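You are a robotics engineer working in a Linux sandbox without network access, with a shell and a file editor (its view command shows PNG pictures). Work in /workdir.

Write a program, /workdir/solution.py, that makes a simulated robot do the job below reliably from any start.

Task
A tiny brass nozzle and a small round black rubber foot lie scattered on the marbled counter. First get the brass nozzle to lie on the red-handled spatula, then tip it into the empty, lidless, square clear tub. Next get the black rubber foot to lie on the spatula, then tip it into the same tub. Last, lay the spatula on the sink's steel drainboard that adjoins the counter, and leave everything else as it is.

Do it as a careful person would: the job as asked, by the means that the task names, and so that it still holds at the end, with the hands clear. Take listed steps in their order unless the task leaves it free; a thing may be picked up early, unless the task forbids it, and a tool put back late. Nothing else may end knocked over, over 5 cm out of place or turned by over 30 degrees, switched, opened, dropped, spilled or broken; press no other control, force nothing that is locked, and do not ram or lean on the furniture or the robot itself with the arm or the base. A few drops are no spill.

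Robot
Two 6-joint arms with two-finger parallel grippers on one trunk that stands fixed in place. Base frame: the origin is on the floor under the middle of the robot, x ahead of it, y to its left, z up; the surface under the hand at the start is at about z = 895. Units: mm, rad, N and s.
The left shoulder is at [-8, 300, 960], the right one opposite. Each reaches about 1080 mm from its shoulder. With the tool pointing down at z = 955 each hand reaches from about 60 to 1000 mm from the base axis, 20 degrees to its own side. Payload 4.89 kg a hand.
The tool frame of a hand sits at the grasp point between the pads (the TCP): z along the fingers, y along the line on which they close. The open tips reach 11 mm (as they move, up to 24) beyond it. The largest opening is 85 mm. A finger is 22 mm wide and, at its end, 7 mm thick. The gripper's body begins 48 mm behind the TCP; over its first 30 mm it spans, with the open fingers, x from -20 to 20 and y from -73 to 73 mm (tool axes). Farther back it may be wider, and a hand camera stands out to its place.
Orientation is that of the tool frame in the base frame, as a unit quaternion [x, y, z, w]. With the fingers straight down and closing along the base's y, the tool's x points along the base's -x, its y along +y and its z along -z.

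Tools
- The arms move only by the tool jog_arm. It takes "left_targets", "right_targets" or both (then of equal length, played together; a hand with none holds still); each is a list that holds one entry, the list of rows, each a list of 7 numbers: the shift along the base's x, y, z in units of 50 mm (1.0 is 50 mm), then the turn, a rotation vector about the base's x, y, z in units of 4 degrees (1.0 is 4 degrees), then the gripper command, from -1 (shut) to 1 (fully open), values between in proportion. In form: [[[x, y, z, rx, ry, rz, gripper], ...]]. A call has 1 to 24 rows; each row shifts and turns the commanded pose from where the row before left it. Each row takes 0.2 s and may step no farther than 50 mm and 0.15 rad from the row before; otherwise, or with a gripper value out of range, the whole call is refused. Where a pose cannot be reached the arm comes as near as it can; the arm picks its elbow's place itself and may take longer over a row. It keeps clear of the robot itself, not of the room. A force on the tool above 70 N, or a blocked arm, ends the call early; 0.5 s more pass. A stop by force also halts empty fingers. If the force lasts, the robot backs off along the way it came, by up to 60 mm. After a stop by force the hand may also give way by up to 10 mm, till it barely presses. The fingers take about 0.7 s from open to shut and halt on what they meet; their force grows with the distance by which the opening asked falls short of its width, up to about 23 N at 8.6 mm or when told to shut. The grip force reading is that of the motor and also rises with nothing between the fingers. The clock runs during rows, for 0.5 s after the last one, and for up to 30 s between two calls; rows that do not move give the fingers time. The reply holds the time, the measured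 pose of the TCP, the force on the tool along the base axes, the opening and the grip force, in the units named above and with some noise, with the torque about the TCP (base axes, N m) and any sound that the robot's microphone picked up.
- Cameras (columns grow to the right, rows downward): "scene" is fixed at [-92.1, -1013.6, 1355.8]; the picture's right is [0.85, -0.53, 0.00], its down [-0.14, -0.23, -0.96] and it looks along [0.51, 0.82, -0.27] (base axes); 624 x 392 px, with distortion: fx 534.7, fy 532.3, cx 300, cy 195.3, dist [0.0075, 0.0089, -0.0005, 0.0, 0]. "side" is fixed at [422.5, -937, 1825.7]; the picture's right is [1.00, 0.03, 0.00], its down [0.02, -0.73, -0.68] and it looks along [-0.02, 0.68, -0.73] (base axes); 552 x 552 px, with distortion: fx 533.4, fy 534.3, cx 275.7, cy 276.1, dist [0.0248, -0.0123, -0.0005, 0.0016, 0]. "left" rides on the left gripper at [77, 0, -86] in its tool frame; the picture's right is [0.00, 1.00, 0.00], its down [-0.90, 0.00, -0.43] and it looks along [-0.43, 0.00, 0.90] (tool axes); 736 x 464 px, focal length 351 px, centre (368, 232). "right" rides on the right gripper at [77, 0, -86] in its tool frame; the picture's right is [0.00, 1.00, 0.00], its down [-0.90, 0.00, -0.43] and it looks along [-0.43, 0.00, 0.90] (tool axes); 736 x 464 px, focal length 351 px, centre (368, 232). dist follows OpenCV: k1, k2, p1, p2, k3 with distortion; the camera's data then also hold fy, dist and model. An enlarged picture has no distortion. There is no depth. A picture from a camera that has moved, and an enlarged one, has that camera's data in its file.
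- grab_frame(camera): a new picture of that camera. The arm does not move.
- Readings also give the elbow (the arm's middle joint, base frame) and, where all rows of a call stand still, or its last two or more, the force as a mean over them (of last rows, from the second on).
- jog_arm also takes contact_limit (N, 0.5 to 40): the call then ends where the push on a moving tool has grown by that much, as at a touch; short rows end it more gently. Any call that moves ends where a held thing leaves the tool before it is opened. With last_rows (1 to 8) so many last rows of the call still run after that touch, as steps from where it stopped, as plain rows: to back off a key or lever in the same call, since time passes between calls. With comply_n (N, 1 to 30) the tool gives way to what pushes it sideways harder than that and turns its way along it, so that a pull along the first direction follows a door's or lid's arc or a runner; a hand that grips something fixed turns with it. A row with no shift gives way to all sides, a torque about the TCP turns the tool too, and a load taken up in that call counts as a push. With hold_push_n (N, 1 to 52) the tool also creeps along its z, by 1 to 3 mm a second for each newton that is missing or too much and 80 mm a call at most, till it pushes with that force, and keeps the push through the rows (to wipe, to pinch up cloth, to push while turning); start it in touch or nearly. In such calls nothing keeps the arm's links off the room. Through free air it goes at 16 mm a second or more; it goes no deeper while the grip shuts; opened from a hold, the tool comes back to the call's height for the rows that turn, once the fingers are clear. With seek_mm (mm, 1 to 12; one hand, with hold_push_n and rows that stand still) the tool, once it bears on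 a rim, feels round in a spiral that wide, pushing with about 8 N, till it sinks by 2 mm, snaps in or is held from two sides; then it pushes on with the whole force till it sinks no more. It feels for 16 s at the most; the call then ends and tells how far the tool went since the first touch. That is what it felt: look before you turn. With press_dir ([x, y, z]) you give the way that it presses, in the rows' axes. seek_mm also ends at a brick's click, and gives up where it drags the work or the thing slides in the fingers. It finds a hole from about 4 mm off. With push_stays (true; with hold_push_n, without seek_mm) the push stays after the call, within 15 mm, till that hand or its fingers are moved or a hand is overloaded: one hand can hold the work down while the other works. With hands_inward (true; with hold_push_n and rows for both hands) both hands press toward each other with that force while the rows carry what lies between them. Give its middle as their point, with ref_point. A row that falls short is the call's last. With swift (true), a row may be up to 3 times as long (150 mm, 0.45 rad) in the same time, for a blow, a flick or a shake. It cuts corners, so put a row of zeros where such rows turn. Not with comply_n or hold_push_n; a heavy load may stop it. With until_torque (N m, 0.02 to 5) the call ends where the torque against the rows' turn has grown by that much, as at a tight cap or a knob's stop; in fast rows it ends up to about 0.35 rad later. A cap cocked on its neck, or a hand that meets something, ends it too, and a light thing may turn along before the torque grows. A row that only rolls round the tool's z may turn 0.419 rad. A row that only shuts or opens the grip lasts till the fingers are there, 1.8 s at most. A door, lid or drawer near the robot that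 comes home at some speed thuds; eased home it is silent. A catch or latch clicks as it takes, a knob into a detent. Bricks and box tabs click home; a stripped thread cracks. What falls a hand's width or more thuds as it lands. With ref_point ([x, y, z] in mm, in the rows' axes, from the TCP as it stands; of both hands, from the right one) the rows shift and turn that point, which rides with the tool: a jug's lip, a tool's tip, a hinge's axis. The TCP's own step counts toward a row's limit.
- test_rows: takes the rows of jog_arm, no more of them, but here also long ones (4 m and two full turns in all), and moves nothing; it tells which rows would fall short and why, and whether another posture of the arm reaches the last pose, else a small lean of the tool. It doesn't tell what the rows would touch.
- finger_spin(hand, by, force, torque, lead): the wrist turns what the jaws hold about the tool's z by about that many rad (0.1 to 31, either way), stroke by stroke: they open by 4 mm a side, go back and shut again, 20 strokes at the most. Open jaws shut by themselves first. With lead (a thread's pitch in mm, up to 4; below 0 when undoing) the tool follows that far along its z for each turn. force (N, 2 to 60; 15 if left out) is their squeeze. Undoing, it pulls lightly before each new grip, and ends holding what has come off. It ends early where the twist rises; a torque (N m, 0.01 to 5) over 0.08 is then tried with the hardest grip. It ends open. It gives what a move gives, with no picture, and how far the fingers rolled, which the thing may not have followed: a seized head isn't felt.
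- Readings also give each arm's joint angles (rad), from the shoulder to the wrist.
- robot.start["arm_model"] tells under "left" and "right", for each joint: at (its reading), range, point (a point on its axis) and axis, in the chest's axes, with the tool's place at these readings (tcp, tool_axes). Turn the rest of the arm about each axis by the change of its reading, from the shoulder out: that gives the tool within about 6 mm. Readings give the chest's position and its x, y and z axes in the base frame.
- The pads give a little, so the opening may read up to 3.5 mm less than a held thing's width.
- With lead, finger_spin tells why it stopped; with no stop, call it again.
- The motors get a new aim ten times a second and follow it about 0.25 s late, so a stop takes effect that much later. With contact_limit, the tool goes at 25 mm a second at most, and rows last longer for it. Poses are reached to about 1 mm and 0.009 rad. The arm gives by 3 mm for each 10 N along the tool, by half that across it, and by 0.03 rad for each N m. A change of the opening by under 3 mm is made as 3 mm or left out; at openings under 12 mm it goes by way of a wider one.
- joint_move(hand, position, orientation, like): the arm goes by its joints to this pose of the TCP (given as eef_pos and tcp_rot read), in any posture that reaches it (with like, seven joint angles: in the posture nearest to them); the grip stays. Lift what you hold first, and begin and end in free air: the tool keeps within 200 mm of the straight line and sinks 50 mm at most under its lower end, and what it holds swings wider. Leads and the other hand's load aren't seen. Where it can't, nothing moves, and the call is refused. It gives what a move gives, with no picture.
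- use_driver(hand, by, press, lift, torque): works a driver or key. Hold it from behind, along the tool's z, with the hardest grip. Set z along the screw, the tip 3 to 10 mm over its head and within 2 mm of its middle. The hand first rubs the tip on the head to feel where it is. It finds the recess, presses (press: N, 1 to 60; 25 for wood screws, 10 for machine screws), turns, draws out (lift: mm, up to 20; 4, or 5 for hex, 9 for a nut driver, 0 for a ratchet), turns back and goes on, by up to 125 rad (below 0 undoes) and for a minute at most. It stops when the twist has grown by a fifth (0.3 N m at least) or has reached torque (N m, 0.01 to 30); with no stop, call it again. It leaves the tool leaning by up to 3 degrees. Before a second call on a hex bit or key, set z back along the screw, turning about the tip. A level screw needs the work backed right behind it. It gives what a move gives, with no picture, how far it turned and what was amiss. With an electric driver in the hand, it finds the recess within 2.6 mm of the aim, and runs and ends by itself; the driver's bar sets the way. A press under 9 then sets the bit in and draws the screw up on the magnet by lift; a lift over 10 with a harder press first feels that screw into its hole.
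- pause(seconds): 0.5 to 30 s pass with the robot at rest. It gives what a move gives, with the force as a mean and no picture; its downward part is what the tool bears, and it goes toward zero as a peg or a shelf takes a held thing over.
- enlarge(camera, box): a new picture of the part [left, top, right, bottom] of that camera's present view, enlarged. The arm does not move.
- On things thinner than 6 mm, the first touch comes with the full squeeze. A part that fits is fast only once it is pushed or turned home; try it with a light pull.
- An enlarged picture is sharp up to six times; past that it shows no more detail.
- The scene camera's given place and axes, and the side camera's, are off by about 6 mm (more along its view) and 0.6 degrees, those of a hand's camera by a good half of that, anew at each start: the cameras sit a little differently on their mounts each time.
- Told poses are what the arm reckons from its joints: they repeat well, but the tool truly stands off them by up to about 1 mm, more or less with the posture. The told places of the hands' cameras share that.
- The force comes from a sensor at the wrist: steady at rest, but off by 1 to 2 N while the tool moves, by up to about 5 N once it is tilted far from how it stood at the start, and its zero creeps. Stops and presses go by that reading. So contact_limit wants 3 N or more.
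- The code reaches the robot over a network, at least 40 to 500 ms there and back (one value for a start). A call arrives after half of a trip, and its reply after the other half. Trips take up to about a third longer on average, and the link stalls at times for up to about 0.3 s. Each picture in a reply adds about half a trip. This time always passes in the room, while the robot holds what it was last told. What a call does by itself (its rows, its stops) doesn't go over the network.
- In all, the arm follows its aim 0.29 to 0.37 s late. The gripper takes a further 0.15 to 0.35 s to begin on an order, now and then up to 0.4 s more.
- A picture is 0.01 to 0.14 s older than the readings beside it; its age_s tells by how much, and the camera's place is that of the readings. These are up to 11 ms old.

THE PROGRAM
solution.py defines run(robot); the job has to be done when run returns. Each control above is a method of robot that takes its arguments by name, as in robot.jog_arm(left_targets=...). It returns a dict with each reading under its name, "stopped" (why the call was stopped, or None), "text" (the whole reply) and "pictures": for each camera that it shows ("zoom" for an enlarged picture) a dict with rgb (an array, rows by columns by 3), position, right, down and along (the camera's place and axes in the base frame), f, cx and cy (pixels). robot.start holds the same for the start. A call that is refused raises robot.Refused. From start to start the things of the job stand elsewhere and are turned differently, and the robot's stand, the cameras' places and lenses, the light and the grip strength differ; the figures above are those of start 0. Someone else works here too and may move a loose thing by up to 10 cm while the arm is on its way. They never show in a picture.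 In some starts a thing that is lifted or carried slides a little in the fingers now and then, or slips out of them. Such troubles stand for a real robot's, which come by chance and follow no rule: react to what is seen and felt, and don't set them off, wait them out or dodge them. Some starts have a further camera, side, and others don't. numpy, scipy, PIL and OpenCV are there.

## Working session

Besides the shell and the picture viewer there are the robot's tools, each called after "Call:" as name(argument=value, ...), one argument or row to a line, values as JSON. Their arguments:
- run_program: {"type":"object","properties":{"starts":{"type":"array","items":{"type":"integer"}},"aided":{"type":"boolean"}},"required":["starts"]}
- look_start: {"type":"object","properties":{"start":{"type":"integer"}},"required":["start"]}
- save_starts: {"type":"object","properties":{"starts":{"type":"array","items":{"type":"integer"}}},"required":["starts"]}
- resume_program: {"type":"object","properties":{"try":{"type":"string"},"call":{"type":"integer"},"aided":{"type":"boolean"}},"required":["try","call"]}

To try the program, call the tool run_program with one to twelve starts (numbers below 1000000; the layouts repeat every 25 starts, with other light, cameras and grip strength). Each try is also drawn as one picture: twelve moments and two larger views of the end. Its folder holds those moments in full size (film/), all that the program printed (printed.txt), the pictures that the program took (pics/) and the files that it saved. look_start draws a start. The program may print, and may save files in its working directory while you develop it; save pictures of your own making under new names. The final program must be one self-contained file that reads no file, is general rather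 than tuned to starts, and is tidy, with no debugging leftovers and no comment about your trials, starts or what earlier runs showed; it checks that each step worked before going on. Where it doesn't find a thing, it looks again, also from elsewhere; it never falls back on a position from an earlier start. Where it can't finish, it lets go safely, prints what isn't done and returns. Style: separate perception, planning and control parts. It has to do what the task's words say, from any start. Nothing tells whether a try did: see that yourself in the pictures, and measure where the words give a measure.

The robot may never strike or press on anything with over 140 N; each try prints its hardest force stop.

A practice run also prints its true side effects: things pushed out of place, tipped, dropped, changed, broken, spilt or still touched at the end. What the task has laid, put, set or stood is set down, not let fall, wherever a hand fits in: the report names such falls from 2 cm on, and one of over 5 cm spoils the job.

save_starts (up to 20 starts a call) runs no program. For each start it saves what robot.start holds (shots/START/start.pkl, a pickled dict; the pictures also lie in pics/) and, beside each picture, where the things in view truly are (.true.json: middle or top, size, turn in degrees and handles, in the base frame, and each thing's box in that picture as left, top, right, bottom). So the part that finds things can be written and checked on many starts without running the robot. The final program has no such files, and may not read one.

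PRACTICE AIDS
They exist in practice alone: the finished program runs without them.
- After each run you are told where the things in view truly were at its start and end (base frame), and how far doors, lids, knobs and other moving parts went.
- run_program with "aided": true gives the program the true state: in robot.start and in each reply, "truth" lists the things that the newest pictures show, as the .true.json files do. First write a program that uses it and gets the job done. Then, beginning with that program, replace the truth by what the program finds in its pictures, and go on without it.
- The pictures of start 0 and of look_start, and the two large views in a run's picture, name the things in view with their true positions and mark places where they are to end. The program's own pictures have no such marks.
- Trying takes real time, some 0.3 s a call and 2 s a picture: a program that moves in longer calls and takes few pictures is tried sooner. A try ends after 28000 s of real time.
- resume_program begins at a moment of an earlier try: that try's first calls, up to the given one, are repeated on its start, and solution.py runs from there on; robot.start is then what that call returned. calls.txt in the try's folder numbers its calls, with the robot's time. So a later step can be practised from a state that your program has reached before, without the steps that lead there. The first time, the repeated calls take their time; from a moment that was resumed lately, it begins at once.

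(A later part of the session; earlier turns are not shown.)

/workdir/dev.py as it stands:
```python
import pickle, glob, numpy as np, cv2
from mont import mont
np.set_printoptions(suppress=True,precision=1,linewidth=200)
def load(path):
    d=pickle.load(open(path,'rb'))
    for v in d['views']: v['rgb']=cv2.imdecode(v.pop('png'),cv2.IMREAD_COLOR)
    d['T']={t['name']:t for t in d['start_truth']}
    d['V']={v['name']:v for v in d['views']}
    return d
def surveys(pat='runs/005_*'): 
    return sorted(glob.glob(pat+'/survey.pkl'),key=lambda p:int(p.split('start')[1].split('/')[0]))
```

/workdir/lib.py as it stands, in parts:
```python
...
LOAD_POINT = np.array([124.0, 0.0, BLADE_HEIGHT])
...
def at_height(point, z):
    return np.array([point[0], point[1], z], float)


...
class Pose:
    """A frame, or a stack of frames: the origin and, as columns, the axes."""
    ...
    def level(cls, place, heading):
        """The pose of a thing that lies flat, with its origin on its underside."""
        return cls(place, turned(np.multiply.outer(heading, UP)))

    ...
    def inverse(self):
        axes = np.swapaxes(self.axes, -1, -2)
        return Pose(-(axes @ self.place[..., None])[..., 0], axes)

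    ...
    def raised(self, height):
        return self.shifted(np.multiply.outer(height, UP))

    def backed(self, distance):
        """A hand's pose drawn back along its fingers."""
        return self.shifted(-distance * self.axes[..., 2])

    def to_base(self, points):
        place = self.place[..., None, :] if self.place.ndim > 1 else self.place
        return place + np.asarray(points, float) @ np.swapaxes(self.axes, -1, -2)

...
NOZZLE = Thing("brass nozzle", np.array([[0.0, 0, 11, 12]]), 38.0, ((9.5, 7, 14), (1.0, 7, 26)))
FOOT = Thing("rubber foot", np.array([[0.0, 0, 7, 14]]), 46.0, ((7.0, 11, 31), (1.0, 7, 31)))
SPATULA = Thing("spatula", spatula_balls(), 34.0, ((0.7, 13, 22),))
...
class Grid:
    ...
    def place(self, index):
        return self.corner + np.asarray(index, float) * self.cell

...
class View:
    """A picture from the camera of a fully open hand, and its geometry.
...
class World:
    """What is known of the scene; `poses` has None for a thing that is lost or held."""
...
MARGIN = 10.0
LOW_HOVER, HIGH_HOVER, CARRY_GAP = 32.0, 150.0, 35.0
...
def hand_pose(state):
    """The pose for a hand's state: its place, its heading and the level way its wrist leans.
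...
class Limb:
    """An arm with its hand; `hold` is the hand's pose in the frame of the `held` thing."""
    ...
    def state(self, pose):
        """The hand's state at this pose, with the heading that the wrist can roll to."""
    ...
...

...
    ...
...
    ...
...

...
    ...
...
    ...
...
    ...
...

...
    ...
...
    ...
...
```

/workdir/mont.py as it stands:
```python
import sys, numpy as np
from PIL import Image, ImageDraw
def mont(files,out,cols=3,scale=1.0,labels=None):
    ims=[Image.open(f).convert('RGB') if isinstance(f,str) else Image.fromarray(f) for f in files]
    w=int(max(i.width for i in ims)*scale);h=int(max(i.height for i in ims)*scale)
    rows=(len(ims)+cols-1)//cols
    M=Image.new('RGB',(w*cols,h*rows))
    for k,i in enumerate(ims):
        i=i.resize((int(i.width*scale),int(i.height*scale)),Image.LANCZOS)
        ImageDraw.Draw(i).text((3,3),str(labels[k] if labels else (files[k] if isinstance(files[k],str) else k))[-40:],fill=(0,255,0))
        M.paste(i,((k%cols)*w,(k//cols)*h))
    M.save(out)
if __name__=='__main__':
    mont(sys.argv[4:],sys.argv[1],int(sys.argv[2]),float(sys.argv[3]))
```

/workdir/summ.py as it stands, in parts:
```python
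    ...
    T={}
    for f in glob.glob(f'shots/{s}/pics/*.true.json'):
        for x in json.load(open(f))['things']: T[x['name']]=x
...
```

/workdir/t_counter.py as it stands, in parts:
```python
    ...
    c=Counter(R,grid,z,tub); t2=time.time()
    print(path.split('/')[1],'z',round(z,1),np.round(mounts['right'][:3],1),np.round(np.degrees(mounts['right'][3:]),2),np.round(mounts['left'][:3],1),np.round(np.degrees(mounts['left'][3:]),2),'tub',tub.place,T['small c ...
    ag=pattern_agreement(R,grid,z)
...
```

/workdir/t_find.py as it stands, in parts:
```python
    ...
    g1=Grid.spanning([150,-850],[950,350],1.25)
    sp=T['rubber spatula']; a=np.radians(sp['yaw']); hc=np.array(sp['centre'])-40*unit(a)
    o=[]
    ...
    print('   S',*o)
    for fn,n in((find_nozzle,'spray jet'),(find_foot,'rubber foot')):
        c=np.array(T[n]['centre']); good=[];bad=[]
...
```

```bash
    def turning(self, poses):
        """How far the wrist has to roll to get to these poses."""
        return np.abs(Posture(self.side, poses).roll - Posture(self.side, self.pose).roll)

    def load(self, poses):
        """Centres and radii of the balls that cover the held thing."""
        balls = self.held.balls
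        return (poses @ self.hold.inverse()).to_base(balls[:, :3]), balls[:, 3]

    def balls(self, poses):
        """Centres and radii of the balls that cover the arm, the hand and its load."""
        tip, half = fingertip_reach(self.opening), self.opening / 2
        body = [(0, 0, -255, 50), (0, 0, -210, 42), (0, 0, -170, 45), (0, 0, -130, 45),
                (0, 0, -90, 45), (80, 0, -92, 25), (-42, 0, -120, 25)]
        finger = [(0, half + 4, tip - 10, 12), (0, half + 9, tip - 32, 14),
                  (0, 26 + 0.55 * half, -35, 20), (0, 39 + 0.25 * half, -62, 25)]
        hand = np.vstack([body, finger, np.multiply(finger, [1, -1, 1, 1])])
        arm = Posture(self.side, poses)
        sets = [(poses.to_base(hand[:, :3]), hand[:, 3]), (arm.centres, arm.radii)]
        centres, radii = zip(*sets, *([self.load(poses)] if self.held else []))
        return np.concatenate(centres, axis=-2), np.concatenate(radii)


def grasps_on(thing, level_only=False):
    """Hand poses in the thing's frame with the open fingertips on the ground, and their costs."""
    if thing is SPATULA and level_only:
        along, heading, pitch, roll = combinations((-10, 10, 30), (0,), (0,), (0,))
    elif thing is SPATULA:
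        along, heading, pitch, roll = combinations(
            (-10, 15, 40, 62, -40), (0, np.pi), (0, 0.2, -0.2, 0.42, -0.42), (0, 0.17, -0.17))
    else:
        along, heading, pitch, roll = combinations(
            (0,), np.radians(np.arange(0, 360, 30)), (0, 0.15, -0.15, 0.32, -0.32), (0,))
    lean = pitch[:, None] * unit(heading) + roll[:, None] * unit(heading + np.pi / 2)
    poses = hand_pose(np.c_[along, np.zeros((len(along), 2)), heading, lean[:, :2]])
    corner = np.abs(poses.axes[:, 2, :2]) @ [11.0, thing.opening / 2 + 7.0]
    costs = np.abs(along + 10) / 80 + 3.0 * np.abs(pitch) + 8.0 * np.abs(roll)
    return poses.backed(fingertip_reach(thing.opening)).raised(corner), costs


def cheapest(costs, clearances, what):
    """The index of the best choice among those that keep clear of everything."""
    totals = np.where(clearances >= MARGIN, costs + np.maximum(35.0 - clearances, 0) / 30, np.inf)
    if not np.isfinite(totals.min()):
        raise Setback(f"there is no room {what}")
    return int(totals.argmin())


class Planner:
    """Chooses poses and paths that keep the arms clear of the room and of each other."""

    def __init__(self, world, right, left):
        self.world, self.right, self.left = world, right, left

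    def to_fixtures(self, points):
        counter = self.world.counter
        to_wall, height = counter.back - points[..., 0], points[..., 2] - counter.z

        def to_fitting(depth, bottom, top):
            return box_distance(to_wall - depth, np.maximum(bottom - height, height - top))

        to_splashback = np.maximum(to_fitting(*SINK_SPLASHBACK), counter.left - points[..., 1])
        to_clutter = box_distance(counter.to_clutter(points), height - CLUTTER_HEIGHT)
        return np.min([to_wall, to_fitting(*FAUCET), to_fitting(*SHELF), to_splashback,
                       to_clutter], axis=0)

    def beside_tub(self, points):
        """Level distance from the tub's lip, negative over the tub."""
        return rounded_distance(self.world.tub.to_own(points), TUB_LIP)

    def to_tub(self, points):
        """Distance to the tub's walls, from outside or inside."""
        own = self.world.tub.to_own(points)
        over_rim = own[..., 2] - TUB_HEIGHT
        taper = np.minimum(over_rim, 0) * (TUB_OPENING - TUB_FLOOR)[0] / TUB_HEIGHT
        within = taper - rounded_distance(own, TUB_OPENING)
        return box_distance(np.maximum(rounded_distance(own, TUB_LIP), within), over_rim)

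    def loose_balls(self, ignored=()):
        lying = [np.c_[pose.to_base(thing.balls[:, :3]), thing.balls[:, 3]]
                 for thing, pose in self.world.poses.items()
                 if pose is not None and thing not in ignored]
        balls = np.vstack(lying + [np.zeros((0, 4))])
        return balls[:, :3], balls[:, 3]

    def clearance(self, limb, poses, ignored=()):
        """How much room the limb has at these poses, the limits of its joints included."""
        other = self.left if limb.side == "right" else self.right
        centres, radii = limb.balls(poses)
        posture = Posture(limb.side, poses)
        to_room = np.minimum(self.to_fixtures(centres), self.to_tub(centres)) - radii
        return np.min([to_room.min(axis=-1), posture.slack,
                       self.world.counter.front - posture.shoulder_front,
                       gap(centres, radii, *other.balls(other.pose)) - 20.0,
                       gap(centres, radii, *self.loose_balls(ignored))], axis=0)

    def route(self, limb, goal):
        """The corners of a way to the goal: up, across and down."""
        first, last = limb.state(limb.pose), limb.state(goal)
        counter = self.world.counter
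        lowest = counter.z + fingertip_reach(0) + CARRY_GAP
        highest = max(first[2], last[2], lowest)
        heights = {highest, max(highest, lowest + TUB_HEIGHT - 10)}
        if limb.held:
            heights.add(max(min(first[2], last[2]), lowest))
        vias = combinations(counter.back - np.array([200, 350, 500]),
                            counter.left - np.arange(30, 700, 150)).T

        options = []
        for height, via in itertools.product(heights, [None, *vias]):
            rise, fall = (np.r_[end[:2], max(end[2], height), end[3:]] for end in (first, last))
            detour = [] if via is None else [np.r_[via, ((rise + fall) / 2)[2:]]]
            corners = [first, rise, *detour, fall, last]
            poses = hand_pose(spaced(corners, 12.0, 0.07))
            options.append((self._path_cost(limb, poses), corners, poses))
        for _, corners, poses in sorted(options, key=lambda option: option[0]):
            room = self.clearance(limb, poses)
            if room.min() >= min(MARGIN, room[0], room[-1]) - 2.0:
                return corners
        raise Setback(f"there is no clear way for the {limb.side} hand")

    def _path_cost(self, limb, poses):
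        """Short ways are best; a load stays low, wide of the tub, and not over it."""
        centres, radii = limb.balls(poses)
        below_rim = centres[..., 2] - radii < self.world.counter.z + TUB_HEIGHT + 5
        costs = 1.0 + 4.0 * (below_rim & (self.beside_tub(centres) - radii < 70)).any(axis=-1)
        if limb.held:
            load, _ = limb.load(poses)
            costs += (load[..., 2].min(axis=-1) - self.world.drainboard.z) / 80
            costs += 30.0 * (self.beside_tub(load).min(axis=-1) < 25)
            off_top = np.maximum(self.world.counter.inside(load), self.world.drainboard.inside(load))
            costs += 10.0 * (off_top[..., -1] < 30)
        return costs.sum()

    def grasp_room(self, thing, grasps):
        """Clearance of the right hand just over these grasps, and down at them."""
        hand = Limb("right")
        return np.minimum(self.clearance(hand, grasps.backed(LOW_HOVER), [thing]),
                          self.clearance(replace(hand, opening=thing.opening), grasps,
                                         [thing, SPATULA] if self._rides(thing) else [thing]))

    def _rides(self, thing):
        return thing is not SPATULA and self.world.on_blade(self.world.poses[thing].place)

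    def grasp(self, thing, level_only=False):
        """The pose at which the right hand's fingertips touch the ground beside the thing."""
        grasps, costs = grasps_on(thing, level_only)
        grasps = self.world.poses[thing] @ grasps
        costs = costs + 0.15 * self.right.turning(grasps)
        return grasps[cheapest(costs, self.grasp_room(thing, grasps), f"to take the {thing.name}")]

    def vantage(self, thing):
        """A pose from which the right camera sees the thing well."""
        pose = self.world.poses[thing]
        if thing is not SPATULA and self.world.in_tub(pose.place):
            return self._vantage_over_tub()
        grasps, costs = grasps_on(thing)
        grasps = pose @ grasps
        hovers = grasps.backed(HIGH_HOVER)
        costs = costs + 0.15 * self.right.turning(hovers) + (self.grasp_room(thing, grasps) < MARGIN)
        if thing is SPATULA:
            costs += 0.6 * (hovers.axes[:, :, 0] @ pose.axes[:, 0] > 0)
        room = self.clearance(self.right, hovers)
        return hovers[cheapest(costs, room, f"to look at the {thing.name}")]

    def _vantage_over_tub(self):
        heading, pitch, aside = combinations(np.radians(np.arange(0, 360, 30)),
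                                             (0.2, 0.0, -0.15), (20, 50, 80, 120))
        cameras = self.world.tub.place + 345.0 * UP - aside[:, None] * unit(heading)
        poses = pitched(cameras, heading, pitch) @ Pose(-CAMERA_PLACE, np.eye(3))
        off_axis = np.abs(np.arctan2(aside, 345.0) + pitch - 0.28)
        costs = aside / 60 + 4.0 * off_axis + 0.15 * self.right.turning(poses)
        return poses[cheapest(costs, self.clearance(self.right, poses), "to look into the tub")]

    def handiness(self, spatulas):
        """Room to spare for loading spatulas at these poses and for lifting them level."""
        counter = self.world.counter
        load = (spatulas @ Pose(LOAD_POINT, np.eye(3))).place
        grasp = spatulas @ grasps_on(SPATULA, level_only=True)[0][0]
        ends = spatulas.to_base(SPATULA.balls[:, :3])
        return np.min([self.clearance(Limb("right"), grasp.backed(LOW_HOVER), [SPATULA]),
                       counter.inside(load) - 55.0, counter.back - 140.0 - load[..., 0],
                       counter.inside(grasp.place), self.beside_tub(load) - 65.0,
                       self.beside_tub(ends).min(axis=-1) - 15.0], axis=0)

    def _laying_room(self, hands):
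        """Clearance of the right hand as it sets its load down at these poses and opens."""
        limb = replace(self.right, opening=self.right.held.opening)
        return np.minimum(self.clearance(limb, hands), self.clearance(limb, hands.raised(CARRY_GAP)))

    def free_spot(self):
        """The right hand's pose for setting its load down on the open counter."""
        counter, limb = self.world.counter, self.right
        x, y, heading = combinations(np.arange(counter.front + 90, counter.back - 120, 40),
                                     np.arange(counter.left - 70, counter.left - 700, -40),
                                     np.radians(np.arange(0, 360, 30)))
        spots = Pose.level(np.c_[x, y, np.full_like(x, counter.z)], heading)
        hands = spots @ limb.hold
        centres, radii = limb.load(hands)
        apart = np.minimum(gap(centres, radii, *self.loose_balls()),
                           self.beside_tub(centres).min(axis=-1))
        room = np.min([self._laying_room(hands), counter.inside(centres).min(axis=-1) - 15,
                       apart - 25], axis=0)
        if limb.held is SPATULA:
            room = np.minimum(room, self.handiness(spots) - 10)
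        costs = (level_distance(hands.place, limb.pose.place) / 250 + 0.3 * limb.turning(hands)
                 + np.maximum(90 - apart, 0) / 40)
        return hands[cheapest(costs, room, f"to set the {limb.held.name} down")]

    def blade_spot(self):
        """The right hand's pose for setting its part on the blade."""
        load = self.world.poses[SPATULA].to_base(LOAD_POINT)
        hands = Pose.level(load, np.radians(np.arange(0, 360, 15))) @ self.right.hold
        limb = replace(self.right, opening=self.right.held.opening)
        room = self.clearance(limb, hands, [SPATULA])
        return hands[cheapest(0.3 * limb.turning(hands), room, "over the blade")]

    def drainboard_spot(self):
        """The right hand's pose for laying the spatula well within the drainboard."""
        board, limb = self.world.drainboard, self.right
        cells = board.grid.cells(board.z)[::12, ::12].reshape(-1, 3)
        cells = cells[board.inside(cells) > 50]
        headings = np.radians(np.arange(0, 360, 20))
        hands = Pose.level(np.repeat(cells, len(headings), axis=0),
                           np.tile(headings, len(cells))) @ limb.hold
        within = board.inside(limb.load(hands)[0]).min(axis=-1)
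        room = np.min([self._laying_room(hands), within - 15,
                       self.clearance(limb, hands.raised(DRAINBOARD_DEPTH + CARRY_GAP))], axis=0)
        costs = (np.maximum(90 - within, 0) / 30 + 0.15 * limb.turning(hands)
                 + level_distance(hands.place, limb.pose.place) / 1000)
        return hands[cheapest(costs, room, "on the drainboard")]

    def tipping(self):
        """The right hand's states from holding the blade level over the tub to tipping it in.

        The blade dips toward its tip; where the wall is in the hand's way, it
        dips to one side.
        """
        limb, tub = self.right, self.world.tub
        headings, slews = combinations(np.radians(np.arange(0, 360, 15)),
                                       np.radians([0, 30, -30, 60, -60, 85, -85]))
        level = self._tipped(headings, slews, 0.0, TUB_HEIGHT + 35.0)
        steep = self._tipped(headings, slews, STEEPEST_TIP, TUB_HEIGHT + 15.0)
        room = np.minimum(self.clearance(limb, level), self.clearance(limb, steep))
        approach = level_distance(level.place, limb.pose.place)
        costs = (1.2 * np.abs(slews) + approach / 250 + 0.3 * limb.turning(level)
                 + np.maximum(35 - room, 0) / 20)

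        angles = np.linspace(0, STEEPEST_TIP, 12)
        heights = np.arange(TUB_HEIGHT + 35.0, SPOUT_LOWEST, -3.0)
        for choice in (index for index in np.argsort(costs) if room[index] >= MARGIN):
            poses = self._tipped(headings[choice], slews[choice], angles[:, None], heights)
            clear = np.logical_and.accumulate(self.clearance(limb, poses) >= MARGIN, axis=1)
            if clear[:, 0].all():
                lowest = clear.sum(axis=1) - 1
                states = [limb.state(poses[step, low]) for step, low in enumerate(lowest)]
                if np.abs(np.diff(states, axis=0)[:, 3]).max() < 0.5:
                    return [limb.state(poses[0, 0])] + states
        raise Setback("there is no room to tip the spatula")

    def _tipped(self, heading, slew, angle, height):
        """Hand poses with the blade turned down by `angle` toward `heading + slew`.

        It turns about the point of its edge where the part leaves; that is held
        at `height` over the counter, a little past the tub's middle.
        """
        with np.errstate(divide="ignore"):
            run = np.minimum((BLADE_TIP - LOAD_POINT[0]) / np.cos(slew),
                             BLADE_WIDTH / 2 / np.abs(np.sin(slew)))
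        spout = LOAD_POINT + np.asarray(run)[..., None] * unit(slew)
        past = np.asarray(15.0 * np.cos(slew) - 10.0 * np.abs(np.sin(slew)))[..., None]
        target = self.world.tub.place + past * unit(heading + slew) + np.multiply.outer(height, UP)
        dip = turned(np.asarray(angle)[..., None] * unit(heading + slew + np.pi / 2))
        return Pose(target, dip) @ Pose.level(np.zeros(3), heading) @ Pose(-spout, np.eye(3)) \
            @ self.right.hold

    def watch_posts(self, tipping):
        """Poses, best first, from which the left camera sees the tub and is not in the way."""
        tub = self.world.tub
        places = combinations(self.world.counter.back - np.array([160, 260, 360, 460]),
                              np.arange(-250, 400, 70), tub.place[2] + np.array([260, 310])).T
        way = tub.place + TUB_HEIGHT * UP - places
        slant = np.arctan2(level_distance(way, 0.0) + 77.0, 86.0 - way[:, 2])
        poses = pitched(places, np.arctan2(way[:, 1], way[:, 0]), -np.clip(slant - 0.45, 0, 0.6))

        swept, radii = self.right.balls(hand_pose(tipping[::3]))
        apart = gap(*self.left.balls(poses), swept.reshape(-1, 3), np.tile(radii, len(swept)))
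        room = np.minimum(self.clearance(self.left, poses) - 10, apart - 50)

        cameras = poses.to_base(CAMERA_PLACE[None])
        lines = tub.to_base(LIP_OUTLINE[::4]) - cameras
        lines /= np.linalg.norm(lines, axis=-1, keepdims=True)
        misses = np.linalg.norm(np.cross(lines[:, :, None], (swept[0] - cameras)[:, None]), axis=-1)
        costs = slant + 1.5 * (misses < radii).any(axis=-1).mean(axis=-1)
        return [poses[index] for index in np.argsort(costs) if room[index] >= MARGIN]


E
cat > src/p5_control.py <<'E'
# =============================================================================
# Control
# =============================================================================

ROWS_PER_CALL, ROW_SHIFT, ROW_TURN = 24, 50.0, np.radians(4.0)
FREE_PACE, CARRY_PACE, TIP_PACE = (45.0, 0.14), (24.0, 0.1), (12.0, 0.05)
TOUCH_FORCE, TIP_FORCE = 3.0, 10.0
EMPTY_WIDTH = 4.0


class Link:
    """The robot, and the newest readings of both arms."""

    def __init__(self, robot):
        self.robot = robot
        self.limbs = {side: Limb(side) for side in ("right", "left")}
        self._note(robot.start)

    def call(self, tool, **arguments):
        try:
            reply = getattr(self.robot, tool)(**arguments)
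        except self.robot.Refused as refusal:
            raise Setback(f"{tool} was refused: {refusal}") from refusal
        if "right_eef_pos" in reply:
            self._note(reply)
        return reply

    def _note(self, reply):
        for side, limb in self.limbs.items():
            axes = Rotation.from_quat(reply[f"{side}_tcp_rot"]).as_matrix()
            limb.pose = Pose(reply[f"{side}_eef_pos"], axes)
            limb.opening = reply[f"{side}_gripper_width"]


class Hand:
    """Moves one arm, works its fingers and takes its pictures."""

    def __init__(self, link, side):
        self.link, self.limb = link, link.limbs[side]
        self.asked_opening = FULLY_OPEN

    def look(self, mount, box=None):
        side = self.limb.side
        if box is None:
            picture = self.link.call("grab_frame", camera=side)["pictures"][side]
        else:
            picture = self.link.call("enlarge", camera=side, box=box)["pictures"]["zoom"]
        return View(picture, side, self.limb.pose.axes, mount)

    def _play(self, poses, **limits):
        """Pass through the poses, one a row; tells why that was stopped, if it was."""
        limb = self.limb
        places = np.vstack([limb.pose.place, poses.place])
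        axes = np.concatenate([limb.pose.axes[None], poses.axes])
        turns = Rotation.from_matrix(axes[1:] @ np.swapaxes(axes[:-1], 1, 2)).as_rotvec()
        grip = np.full(len(turns), 2 * self.asked_opening / FULLY_OPEN - 1)
        rows = np.c_[np.diff(places, axis=0) / ROW_SHIFT, turns / ROW_TURN, grip].tolist()
        for first in range(0, len(rows), ROWS_PER_CALL):
            targets = {f"{limb.side}_targets": [rows[first:first + ROWS_PER_CALL]]}
            stopped = self.link.call("jog_arm", **targets, **limits)["stopped"]
            if limb.held and limb.opening < EMPTY_WIDTH:
                raise Setback(f"the {limb.held.name} slipped out of the fingers")
            if stopped:
                return stopped
        return None

    def follow(self, corners, pace=None, **limits):
        """Go straight from each of these states to the next."""
        pace = pace or (CARRY_PACE if self.limb.held else FREE_PACE)
        poses = hand_pose(spaced(corners, *pace))
        stopped = self._play(poses[1:] if len(poses.place) > 1 else poses, **limits)
        if stopped:
            raise Setback(stopped)
        if np.linalg.norm(self.limb.pose.place - poses.place[-1]) > 8.0:
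            raise Setback(f"the {self.limb.side} hand fell short of its goal")

    def go(self, pose):
        self.follow([self.limb.state(self.limb.pose), self.limb.state(pose)])

    def sweep(self, states):
        """Pass gently through these close states without halting, and stop at any knock."""
        dense = spaced([self.limb.state(self.limb.pose), *states], *TIP_PACE)
        moving = np.abs(np.diff(dense, axis=0)).max(axis=1) > 0
        stopped = self._play(hand_pose(dense[1:][moving]), contact_limit=TIP_FORCE)
        if stopped:
            raise Setback(stopped)

    def open_to(self, opening):
        self.asked_opening = opening
        self._play(self.limb.pose[None])

    def touch(self, pose, way, early, late):
        """Go along `way` until something is felt, at most `late` beyond the pose.

        The last `early` mm before the pose are crept.  Tells how far short of
        the pose the touch came, or None if there was none.
        """
        ahead = (pose.place - self.limb.pose.place) @ way
        distances = np.r_[np.arange(ahead, early, -3.0), np.arange(min(early, ahead), -late, -1.0)]
        if not self._play(pose.shifted(-distances[:, None] * way), contact_limit=TOUCH_FORCE):
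            return None
        return (pose.place - self.limb.pose.place) @ way

    def pinch(self, thing, pose, grasp):
        """Feel for the ground beside the thing, which lies at `pose`, and take it."""
        self.asked_opening = thing.opening
        short = self.touch(grasp, grasp.axes[:, 2], early=5.0, late=5.0) or 0.0
        if short > 5.5:
            raise Setback(f"the fingers met something above the {thing.name}")
        grasp, pose = grasp.backed(short), pose.raised(short)
        growth = fingertip_reach(0) - fingertip_reach(thing.opening)
        self.go(grasp.backed(6.0))
        for height, narrowest, widest in thing.pinches:
            self.go(grasp.backed(height + growth))
            self.open_to(0.0)
            if narrowest < self.limb.opening < widest:
                self.limb.held, self.limb.hold = thing, pose.inverse() @ self.limb.pose
                return
            self.open_to(thing.opening)
        raise Setback(f"the fingers missed the {thing.name}")

    def set_down(self, pose, early=7.0, late=14.0):
        """Lower the held thing till it bears, and let go; tells where it was left."""
        if self.touch(pose, -UP, early, late) is None:
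            raise Setback(f"nothing was felt under the {self.limb.held.name}")
        left_at = self.limb.pose @ self.limb.hold.inverse()
        self.release()
        return Pose.level(left_at.place, left_at.heading)

    def release(self):
        """Open the fingers, draw them back, and open them fully."""
        opening = self.limb.held.opening if self.limb.held else max(self.limb.opening, 40.0)
        self.limb.held = self.limb.hold = None
        self.open_to(min(opening, FULLY_OPEN))
        self.go(self.limb.pose.backed(LOW_HOVER))
        self.open_to(FULLY_OPEN)


E
cat > src/p6_job.py <<'E'
# =============================================================================
# The job
# =============================================================================

def post(x, y, height, heading, pitch):
    """A pose high over the counter; the angles are in degrees."""
    return pitched([x, y, NOMINAL_COUNTER_Z + height], np.radians(heading), np.radians(pitch))


RIGHT_POSTS = [post(420, -540, 335, 0, 5), post(380, -300, 335, 0, 5), post(360, -60, 335, 0, 5),
               post(470, 110, 305, 90, 10), post(600, -10, 305, 0, 0), post(640, -290, 305, 0, 0),
               post(610, -590, 305, 0, 0), post(520, -520, 305, -90, 25),
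               post(550, -210, 305, -90, 25)]
MORE_POSTS = [post(480, -400, 260, -40, 10), post(560, -330, 260, 50, 10),
              post(420, -150, 260, 40, 15), post(560, -60, 260, -50, 10),
              post(450, 200, 260, 45, 0)]
LEFT_POSTS = [post(480, -40, 305, -70, -15), post(450, 330, 335, 0, 5)]
LEFT_REST = post(380, 520, 405, 0, 0)

MOST_STEPS = 14


class Job:
    """Does the task step by step, and before each step looks at how things stand."""

    def __init__(self, robot):
        self.link = Link(robot)
        self.right, self.left = Hand(self.link, "right"), Hand(self.link, "left")
        self.world = self.planner = None
        self.spatula_laid = False

    def survey(self):
        """Look the counter over from above, and from more places if that is not enough."""
        unknown, pictures = np.zeros(6), self.link.robot.start["pictures"]
        views = [View(pictures[side], side, limb.pose.axes, unknown)
                 for side, limb in self.link.limbs.items()]

        def visit(hand, posts):
            for pose in posts:
                hand.go(pose)
                views.append(hand.look(unknown))

        visit(self.right, RIGHT_POSTS[:1])
        visit(self.left, LEFT_POSTS)
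        self.left.go(LEFT_REST)
        visit(self.right, RIGHT_POSTS[1:])
        try:
            self.world = World(views)
        except Setback:
            visit(self.right, MORE_POSTS)
            self.world = World(views)
        self.planner = Planner(self.world, self.right.limb, self.left.limb)

    def travel(self, hand, goal):
        hand.follow(self.planner.route(hand.limb, goal))

    def look(self):
        view = self.right.look(self.world.mounts["right"])
        self.world.watch_tub(view)
        return view

    def search(self, thing):
        """Look for a lost thing from one post after another, the nearest first."""
        here, views = self.right.limb.pose.place, []
        for posts in (RIGHT_POSTS, MORE_POSTS):
            for pose in sorted(posts, key=lambda pose: level_distance(pose.place, here)):
                if self.planner.clearance(self.right.limb, pose) >= 0:
                    self.travel(self.right, pose)
                    views.append(self.look())
                    found = self.world.search(thing, views) if len(views) > 1 else None
                    if found is not None:
                        return found
        raise Setback(f"the {thing.name} is nowhere to be seen")

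    def seek(self, thing):
        """Where the thing lies now, from a close look."""
        poses = self.world.poses
        for _ in range(4):
            if poses[thing] is None:
                poses[thing] = self.search(thing)
            expected = poses[thing]
            self.travel(self.right, self.planner.vantage(thing))
            poses[thing] = self.world.sight(thing, self.look())
            if is_near(expected, poses[thing], 60.0, 0.5):
                return poses[thing]
        raise Setback(f"the {thing.name} can't be made out")

    def pick(self, thing, level_only=False):
        """Take the thing, if a last look from just above shows it still in its place."""
        poses, grasp = self.world.poses, self.planner.grasp(thing, level_only)
        self.travel(self.right, grasp.backed(LOW_HOVER))
        seen = self.world.sight(thing, self.look())
        if not is_near(poses[thing], seen, 8.0, 0.1):
            raise Setback(f"the {thing.name} is not where it was")
        self.right.pinch(thing, seen, seen @ poses[thing].inverse() @ grasp)
        poses[thing] = None

    def put(self, hand_pose_there, **tolerances):
        thing = self.right.limb.held
        self.travel(self.right, hand_pose_there.raised(CARRY_GAP))
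        self.world.poses[thing] = self.right.set_down(hand_pose_there, **tolerances)

    def check_tub(self, tipping):
        """Make sure with the left camera that the tub is under the blade."""
        right, mount = self.right.limb, self.world.mounts["left"]
        for pose in self.planner.watch_posts(tipping)[:10:3]:
            self.travel(self.left, pose)
            view = self.left.look(mount, zoom_box(self.left.limb.pose, self.world.tub))
            view.hide(*right.balls(right.pose))
            if self.world.watch_tub(view):
                return
        raise Setback("the tub can't be made out")

    def tip(self, part):
        """Carry the loaded spatula over the tub, tip it, and lay it down again."""
        self.pick(SPATULA, level_only=True)
        self.world.poses[part] = None
        for _ in range(3):
            tub, tipping = self.world.tub, self.planner.tipping()
            self.travel(self.right, hand_pose(tipping[0]))
            self.check_tub(tipping)
            if self.world.tub is tub:
                break
            self.travel(self.left, LEFT_REST)
        else:
            raise Setback("the tub does not stay in its place")
        self.right.sweep(tipping[1:])
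        self.link.call("pause", seconds=1.0)
        self.world.poses[part] = Pose.level(tub.place, 0.0)
        self.right.follow(tipping[::-1][::3] + tipping[:1])
        self.travel(self.left, LEFT_REST)
        self.put(self.planner.free_spot())

    def advance(self, part):
        """Take the next step in getting the part into the tub; true once it is seen there."""
        if self.world.in_tub(self.seek(part).place):
            return True
        spatula = self.seek(SPATULA)
        if self.planner.handiness(spatula) < MARGIN:
            self.pick(SPATULA)
            self.put(self.planner.free_spot())
        elif self.world.on_blade(self.world.poses[part].place, margin=11.0):
            self.tip(part)
        else:
            self.pick(part)
            self.put(self.planner.blade_spot())
        return False

    def put_spatula_away(self):
        """Take the next step in laying the spatula on the drainboard; true once it is seen there."""
        outline = self.seek(SPATULA).to_base(SPATULA.balls[:, :3])
        if self.spatula_laid and self.world.drainboard.inside(outline).min() > 0:
            return True
        self.spatula_laid = False
        self.pick(SPATULA)
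        self.put(self.planner.drainboard_spot(), early=12.0, late=20.0)
        self.spatula_laid = True
        return False

    def recover(self):
        """Get both hands empty, open and out of the way."""
        right = self.right.limb
        if right.held and right.opening < EMPTY_WIDTH:
            below = right.pose @ right.hold.inverse()
            self.world.poses[right.held] = Pose.level(
                at_height(below.place, self.world.ground(below.place)), below.heading)
            right.held = right.hold = None
        if level_distance(self.left.limb.pose.place, LEFT_REST.place) > 20:
            self.travel(self.left, LEFT_REST)
        if right.held:
            self.put(self.planner.free_spot())
        elif self.right.asked_opening < FULLY_OPEN:
            self.right.release()

    def persist(self, step, *arguments):
        """Repeat the step until it tells that its work is done."""
        troubled = False
        for _ in range(MOST_STEPS):
            try:
                if troubled:
                    self.recover()
                troubled = False
                if step(*arguments):
                    return
            except Setback as setback:
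                print(f"Looking again: {setback}.")
                troubled = True
        raise Setback("too many attempts")

    def give_up(self):
        """Set down what is held, straight below if no better place can be reached."""
        limb = self.right.limb
        try:
            if self.planner:
                self.recover()
        except Setback:
            if limb.held:
                self.right.set_down(limb.pose, early=0.0, late=250.0)


def zoom_box(hand, tub):
    """The part of the hand camera's picture that shows the tub and the counter round it."""
    middle = CAMERA_AXES @ (hand.to_own(tub.place + TUB_HEIGHT / 2 * UP) - CAMERA_PLACE)
    centre = CAMERA_CENTRE + CAMERA_F * middle[:2] / middle[2]
    half = CAMERA_F * np.array([270.0, 190.0]) / np.linalg.norm(middle)
    corners = np.clip([centre - half, centre + half], 0, 2 * CAMERA_CENTRE)
    return [int(value) for value in corners.ravel()]


def run(robot):
    job = Job(robot)
    steps = [("look the counter over", job.survey),
             ("tip the brass nozzle into the tub", lambda: job.persist(job.advance, NOZZLE)),
             ("tip the rubber foot into the tub", lambda: job.persist(job.advance, FOOT)),
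             ("lay the spatula on the drainboard", lambda: job.persist(job.put_spatula_away))]
    for index, (_, step) in enumerate(steps):
        try:
            step()
        except Setback as setback:
            print(f"Not done ({setback}): " + "; ".join(name for name, _ in steps[index:]) + ".")
            job.give_up()
            return
    print("Both parts are in the tub and the spatula lies on the drainboard.")
E
cat > build.sh <<'E'
#!/bin/bash
cd /workdir
cat src/p[0-6]_*.py > lib.py
if [ "$1" = dev ]; then cat lib.py src/dev_tail.py > solution.py; else cp lib.py solution.py; fi
E
chmod +x build.sh; cat src/p[0-6]_*.py > lib.py; python3 -c "import lib"; wc -l lib.py
```

```text
2.3.5 1.16.1 4.12.0 3.13.15 (main, Aug  5 2026, 12:25:43) [GCC 15.3.0]
2
1484 lib.py
```

```bash
cd /workdir; cat > t_world.py <<'E'
import time,json
from dev import *
from lib import *
W={}
for path in surveys('runs/006_*'):
    d=load(path); t0=time.time()
    views=[View(v,v['hand'],v['tcp'][1],np.zeros(6)) for v in d['views']]
    w=World(views); T=d['T']
    c=w.counter
    ins=w.drainboard._inside; cc=w.drainboard.grid.place(np.argwhere(ins>0))
    print(path.split('/')[1],'t',round(time.time()-t0,1),'front',c.front,'back',c.back,'left',c.left,'board',cc.min(0),cc.max(0))
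    for th,n in((NOZZLE,'spray jet'),(FOOT,'rubber foot'),(SPATULA,'rubber spatula')):
        p=w.poses[th]; print('   ',n,None if p is None else (p.to_base([38.5*(th is SPATULA),0,0]),np.degrees(p.heading).round(1)),T[n]['centre'] if n in T else None,T[n]['yaw'] if n in T else None)
    w.poses={}; W[round((c.left-104)/50)]=w
pickle.dump(W,open('tmp/worlds.pkl','wb'))
E
python3 t_world.py
cat > t_plan.py <<'E'
import pickle,glob,json,copy,time,sys
import numpy as np
np.set_printoptions(suppress=True,precision=0,linewidth=200)
from lib import *
W=pickle.load(open('tmp/worlds.pkl','rb'))
def layout(s):
    T={}
    for f in glob.glob(f'shots/{s}/pics/*.true.json'):
        for x in json.load(open(f))['things']: T[x['name']]=x
    w=copy.copy(W[round((T['clean side drainboard']['centre'][1]-442)/50) if 'centre' in T['clean side drainboard'] else round((list(T['clean side drainboard'].values())[1][1]-442)/50)])
    z=w.counter.z; P=lambda n:Pose.level(at_height(T[n]['centre'],z),np.radians(T[n]['yaw']))
    w.tub=P('small clear tub'); w.poses={NOZZLE:P('spray jet'),FOOT:P('rubber foot'),SPATULA:P('rubber spatula')@Pose([-38.5,0,0],np.eye(3))}
    return w
def walk(w,verbose=False):
    R=Limb('right',RIGHT_POSTS[-1]); L=Limb('left',LEFT_REST); pl=Planner(w,R,L); log=[]
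    def st(p): s=R.state(p); return np.r_[s[:3],np.degrees(s[3:])]
    def travel(limb,goal):
        c=pl.route(limb,goal); limb.pose=goal
        if verbose: print('     route',limb.side,[np.r_[x[:3],np.degrees(x[3:])] for x in c[1:]])
        return c
    def pick(t,lv=False):
        g=pl.grasp(t,lv); travel(R,g.backed(LOW_HOVER)); R.pose=g; R.held=t; R.hold=w.poses[t].inverse()@g.backed(t.pinches[0][0]); w.poses[t]=None; R.opening=16
        s=st(g)
        if np.abs(s[4:]).max()>1: log.append(f'lean({t.name[:8]} {s[4:]})')
    def put(h):
        travel(R,h.raised(CARRY_GAP)); p=h@R.hold.inverse(); w.poses[R.held]=Pose.level(p.place,p.heading); R.held=None; R.opening=85; R.pose=h.backed(LOW_HOVER); return p
    for part in (NOZZLE,FOOT):
        travel(R,pl.vantage(part)); travel(R,pl.vantage(SPATULA))
        if pl.handiness(w.poses[SPATULA])<MARGIN:
            pick(SPATULA); p=put(pl.free_spot()); log.append(f'stage{p.place[:2]}{np.degrees(p.heading):.0f}')
            assert pl.handiness(w.poses[SPATULA])>=MARGIN
        pick(part); put(pl.blade_spot()); travel(R,pl.vantage(part)); travel(R,pl.vantage(SPATULA))
        pick(SPATULA,True); w.poses[part]=None
        tp=pl.tipping(); travel(R,hand_pose(tp[0])); posts=pl.watch_posts(tp); travel(L,posts[0])
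        tip=(hand_pose(np.array(tp))@R.hold.inverse()).to_base(LOAD_POINT[None])[:,0]
        log.append(f'tip h{np.degrees(tp[0][3]):.0f} end{np.degrees(tp[-1][4:])} z{tip[[1,5,8,-1],2]-w.counter.z} L{posts[0].place}')
        w.poses[part]=Pose.level(w.tub.place,0.0); travel(L,LEFT_REST); p=put(pl.free_spot()); travel(R,pl.vantage(part))
    travel(R,pl.vantage(SPATULA)); pick(SPATULA); p=put(pl.drainboard_spot()); log.append(f'board{p.to_base([38.5,0,0])[:2]}{np.degrees(p.heading):.0f}'); travel(R,pl.vantage(SPATULA))
    return log
if __name__=='__main__':
  for s in map(int,sys.argv[1:]) if len(sys.argv)>1 else range(25):
    t0=time.time()
    try: print(s,*walk(layout(s),len(sys.argv)==2),round(time.time()-t0,1))
    except Setback as e:
        import traceback; print(s,'FAIL',e,[l.line for l in traceback.extract_tb(e.__traceback__)][1][:80])
E
python3 t_plan.py
```

```text
006_start19 t 7.4 front 214.0 back 824.0 left 102.0 board [318. 172.] [778. 660.]
    spray jet (array([ 346.5, -223.7,  896.4]), np.float64(0.0)) [346.0, -223.0, 906.0] 117.0
    rubber foot (array([659.2,  68.9, 896.4]), np.float64(0.0)) [660.0, 69.0, 902.0] -147.0
    rubber spatula (array([316.9,  10.1, 896.4]), np.float64(-116.6)) [315.0, 8.0, 899.0] -117.0
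006_start25 t 7.3 front 214.0 back 828.0 left 98.0 board [316. 174.] [786. 656.]
    spray jet (array([496.4,  73. , 893.2]), np.float64(0.0)) [497.0, 74.0, 906.0] -58.0
    rubber foot (array([ 684.2, -119.2,  893.2]), np.float64(0.0)) [685.0, -119.0, 902.0] -106.0
    rubber spatula (array([ 392.7, -168.9,  893.2]), np.float64(22.1)) [392.0, -169.0, 899.0] 22.0
006_start36 t 7.6 front 216.0 back 818.0 left 52.0 board [302. 122.] [778. 610.]
    spray jet (array([395. ,  -9.9, 894.9]), np.float64(0.0)) [393.0, -8.0, 906.0] 157.0
    rubber foot (array([705.6, -23.7, 894.9]), np.float64(0.0)) [705.0, -21.0, 902.0] 7.0
    rubber spatula (array([ 342.9, -258.7,  894.9]), np.float64(-177.3)) [343.0, -257.0, 899.0] -177.0
006_start41 t 7.8 front 214.0 back 825.0 left 100.0 board [310. 172.] [776. 658.]
    spray jet (array([494.3, -33.1, 895.7]), np.float64(0.0)) [495.0, -33.0, 906.0] 122.0
    rubber foot (array([697.3, -15. , 895.7]), np.float64(0.0)) [700.0, -15.0, 902.0] -166.0
    rubber spatula (array([531.9,  79.9, 895.7]), np.float64(-10.6)) [532.0, 80.0, 899.0] -10.0
006_start43 t 7.4 front 216.0 back 822.0 left 142.0 board [314. 218.] [780. 700.]
    spray jet (array([ 458.1, -201.1,  893.1]), np.float64(0.0)) [458.0, -200.0, 906.0] 67.0
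    rubber foot (array([414.9, -54.5, 893.1]), np.float64(0.0)) [415.0, -54.0, 902.0] -1.0
    rubber spatula (array([ 549.3, -315.5,  893.1]), np.float64(28.2)) [548.0, -316.0, 899.0] 28.0
006_start49 t 7.2 front 216.0 back 824.0 left 100.0 board [318. 172.] [776. 658.]
    spray jet (array([ 270.5, -146.7,  893. ]), np.float64(0.0)) [270.0, -147.0, 906.0] -65.0
    rubber foot (array([ 554.7, -105.2,  893. ]), np.float64(0.0)) [554.0, -105.0, 902.0] -141.0
    rubber spatula (array([ 753.9, -199.4,  893. ]), np.float64(-114.9)) [753.0, -199.0, 899.0] -115.0
0 FAIL there is no clear way for the right hand travel(R,pl.vantage(SPATULA)); pick(SPATULA); p=put(pl.drainboard_spot()); log.a
1 FAIL there is no clear way for the right hand travel(R,pl.vantage(SPATULA)); pick(SPATULA); p=put(pl.drainboard_spot()); log.a
2 FAIL there is no clear way for the right hand pick(part); put(pl.blade_spot()); travel(R,pl.vantage(part)); travel(R,pl.vantag
3 stage[ 546. -210.]-60 tip h-90 end[ -0. -54.] z[148. 128. 113.  84.] L[ 464.  100. 1203.] tip h-90 end[ -0. -54.] z[148. 128. 113.  84.] L[ 464.  100. 1203.] board[542. 292.]0 2.0
4 tip h-90 end[ -0. -54.] z[148. 128. 113.  84.] L[ 464. -180. 1203.] tip h-90 end[ -0. -54.] z[148. 128. 113.  84.] L[ 464. -180. 1203.] board[542. 292.]0 1.7
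5 FAIL there is no clear way for the left hand tp=pl.tipping(); travel(R,hand_pose(tp[0])); posts=pl.watch_posts(tp); travel(L,
6 tip h-45 end[ 14. -53.] z[148. 136. 129.  98.] L[ 564.  380. 1153.] tip h-45 end[ 14. -53.] z[148. 136. 129.  98.] L[ 564.  380. 1153.] board[542. 292.]0 1.8
7 FAIL there is no clear way for the right hand travel(R,pl.vantage(SPATULA)); pick(SPATULA); p=put(pl.drainboard_spot()); log.a
8 stage[ 626. -290.]90 tip h-75 end[ 14. -53.] z[148. 128. 110.  84.] L[ 564. -110. 1203.] tip h-75 end[ 14. -53.] z[148. 128. 110.  84.] L[ 564. -110. 1203.] board[542. 292.]0 2.0
9 FAIL there is no clear way for the left hand tp=pl.tipping(); travel(R,hand_pose(tp[0])); posts=pl.watch_posts(tp); travel(L,
10 FAIL there is no clear way for the right hand pick(part); put(pl.blade_spot()); travel(R,pl.vantage(part)); travel(R,pl.vantag
11 FAIL there is no room to look into the tub w.poses[part]=Pose.level(w.tub.place,0.0); travel(L,LEFT_REST); p=put(pl.free_sp
12 FAIL there is no clear way for the right hand pick(part); put(pl.blade_spot()); travel(R,pl.vantage(part)); travel(R,pl.vantag
13 FAIL there is no clear way for the left hand tp=pl.tipping(); travel(R,hand_pose(tp[0])); posts=pl.watch_posts(tp); travel(L,
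14 FAIL there is no clear way for the right hand travel(R,pl.vantage(part)); travel(R,pl.vantage(SPATULA))
15 FAIL there is no clear way for the right hand travel(R,pl.vantage(SPATULA)); pick(SPATULA); p=put(pl.drainboard_spot()); log.a
16 stage[386. -10.]-120 tip h-90 end[ -0. -54.] z[148. 131. 113.  84.] L[ 464.  310. 1153.] lean(rubber f [-8.  2.]) tip h-90 end[ -0. -54.] z[148. 131. 113.  84.] L[ 464.  310. 1153.] board[542. 292.]-0 2.1
17 FAIL there is no clear way for the right hand travel(R,pl.vantage(SPATULA)); pick(SPATULA); p=put(pl.drainboard_spot()); log.a
18 FAIL there is no room to look into the tub w.poses[part]=Pose.level(w.tub.place,0.0); travel(L,LEFT_REST); p=put(pl.free_sp
19 stage[346. -10.]-30 tip h-60 end[ 27. -47.] z[148. 131. 113.  84.] L[ 364.  240. 1153.] tip h-60 end[ 27. -47.] z[148. 131. 113.  84.] L[ 364.  240. 1153.] board[542. 292.]0 2.1
20 stage[626. -58.]180 tip h-60 end[ -0. -54.] z[148. 139. 132. 107.] L[ 358. -180. 1205.] tip h-45 end[ 14. -53.] z[148. 136. 126. 101.] L[ 358. -180. 1155.] board[540. 281.]20 2.0
21 tip h-75 end[ 14. -53.] z[148. 131. 119.  84.] L[ 364.  170. 1203.] tip h-75 end[ 14. -53.] z[148. 131. 119.  84.] L[ 364.  170. 1203.] board[542. 292.]0 1.7
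22 stage[ 546. -130.]60 tip h-45 end[ 14. -53.] z[148. 133. 123.  92.] L[ 364. -180. 1203.] lean(rubber f [-4. 18.]) tip h-45 end[ 14. -53.] z[148. 133. 123.  92.] L[ 364. -180. 1203.] board[542. 292.]0 2.0
23 FAIL there is no clear way for the left hand tp=pl.tipping(); travel(R,hand_pose(tp[0])); posts=pl.watch_posts(tp); travel(L,
24 FAIL there is no clear way for the right hand pick(SPATULA); p=put(pl.free_spot()); log.append(f'stage{p.place[:2]}{np.degrees
```

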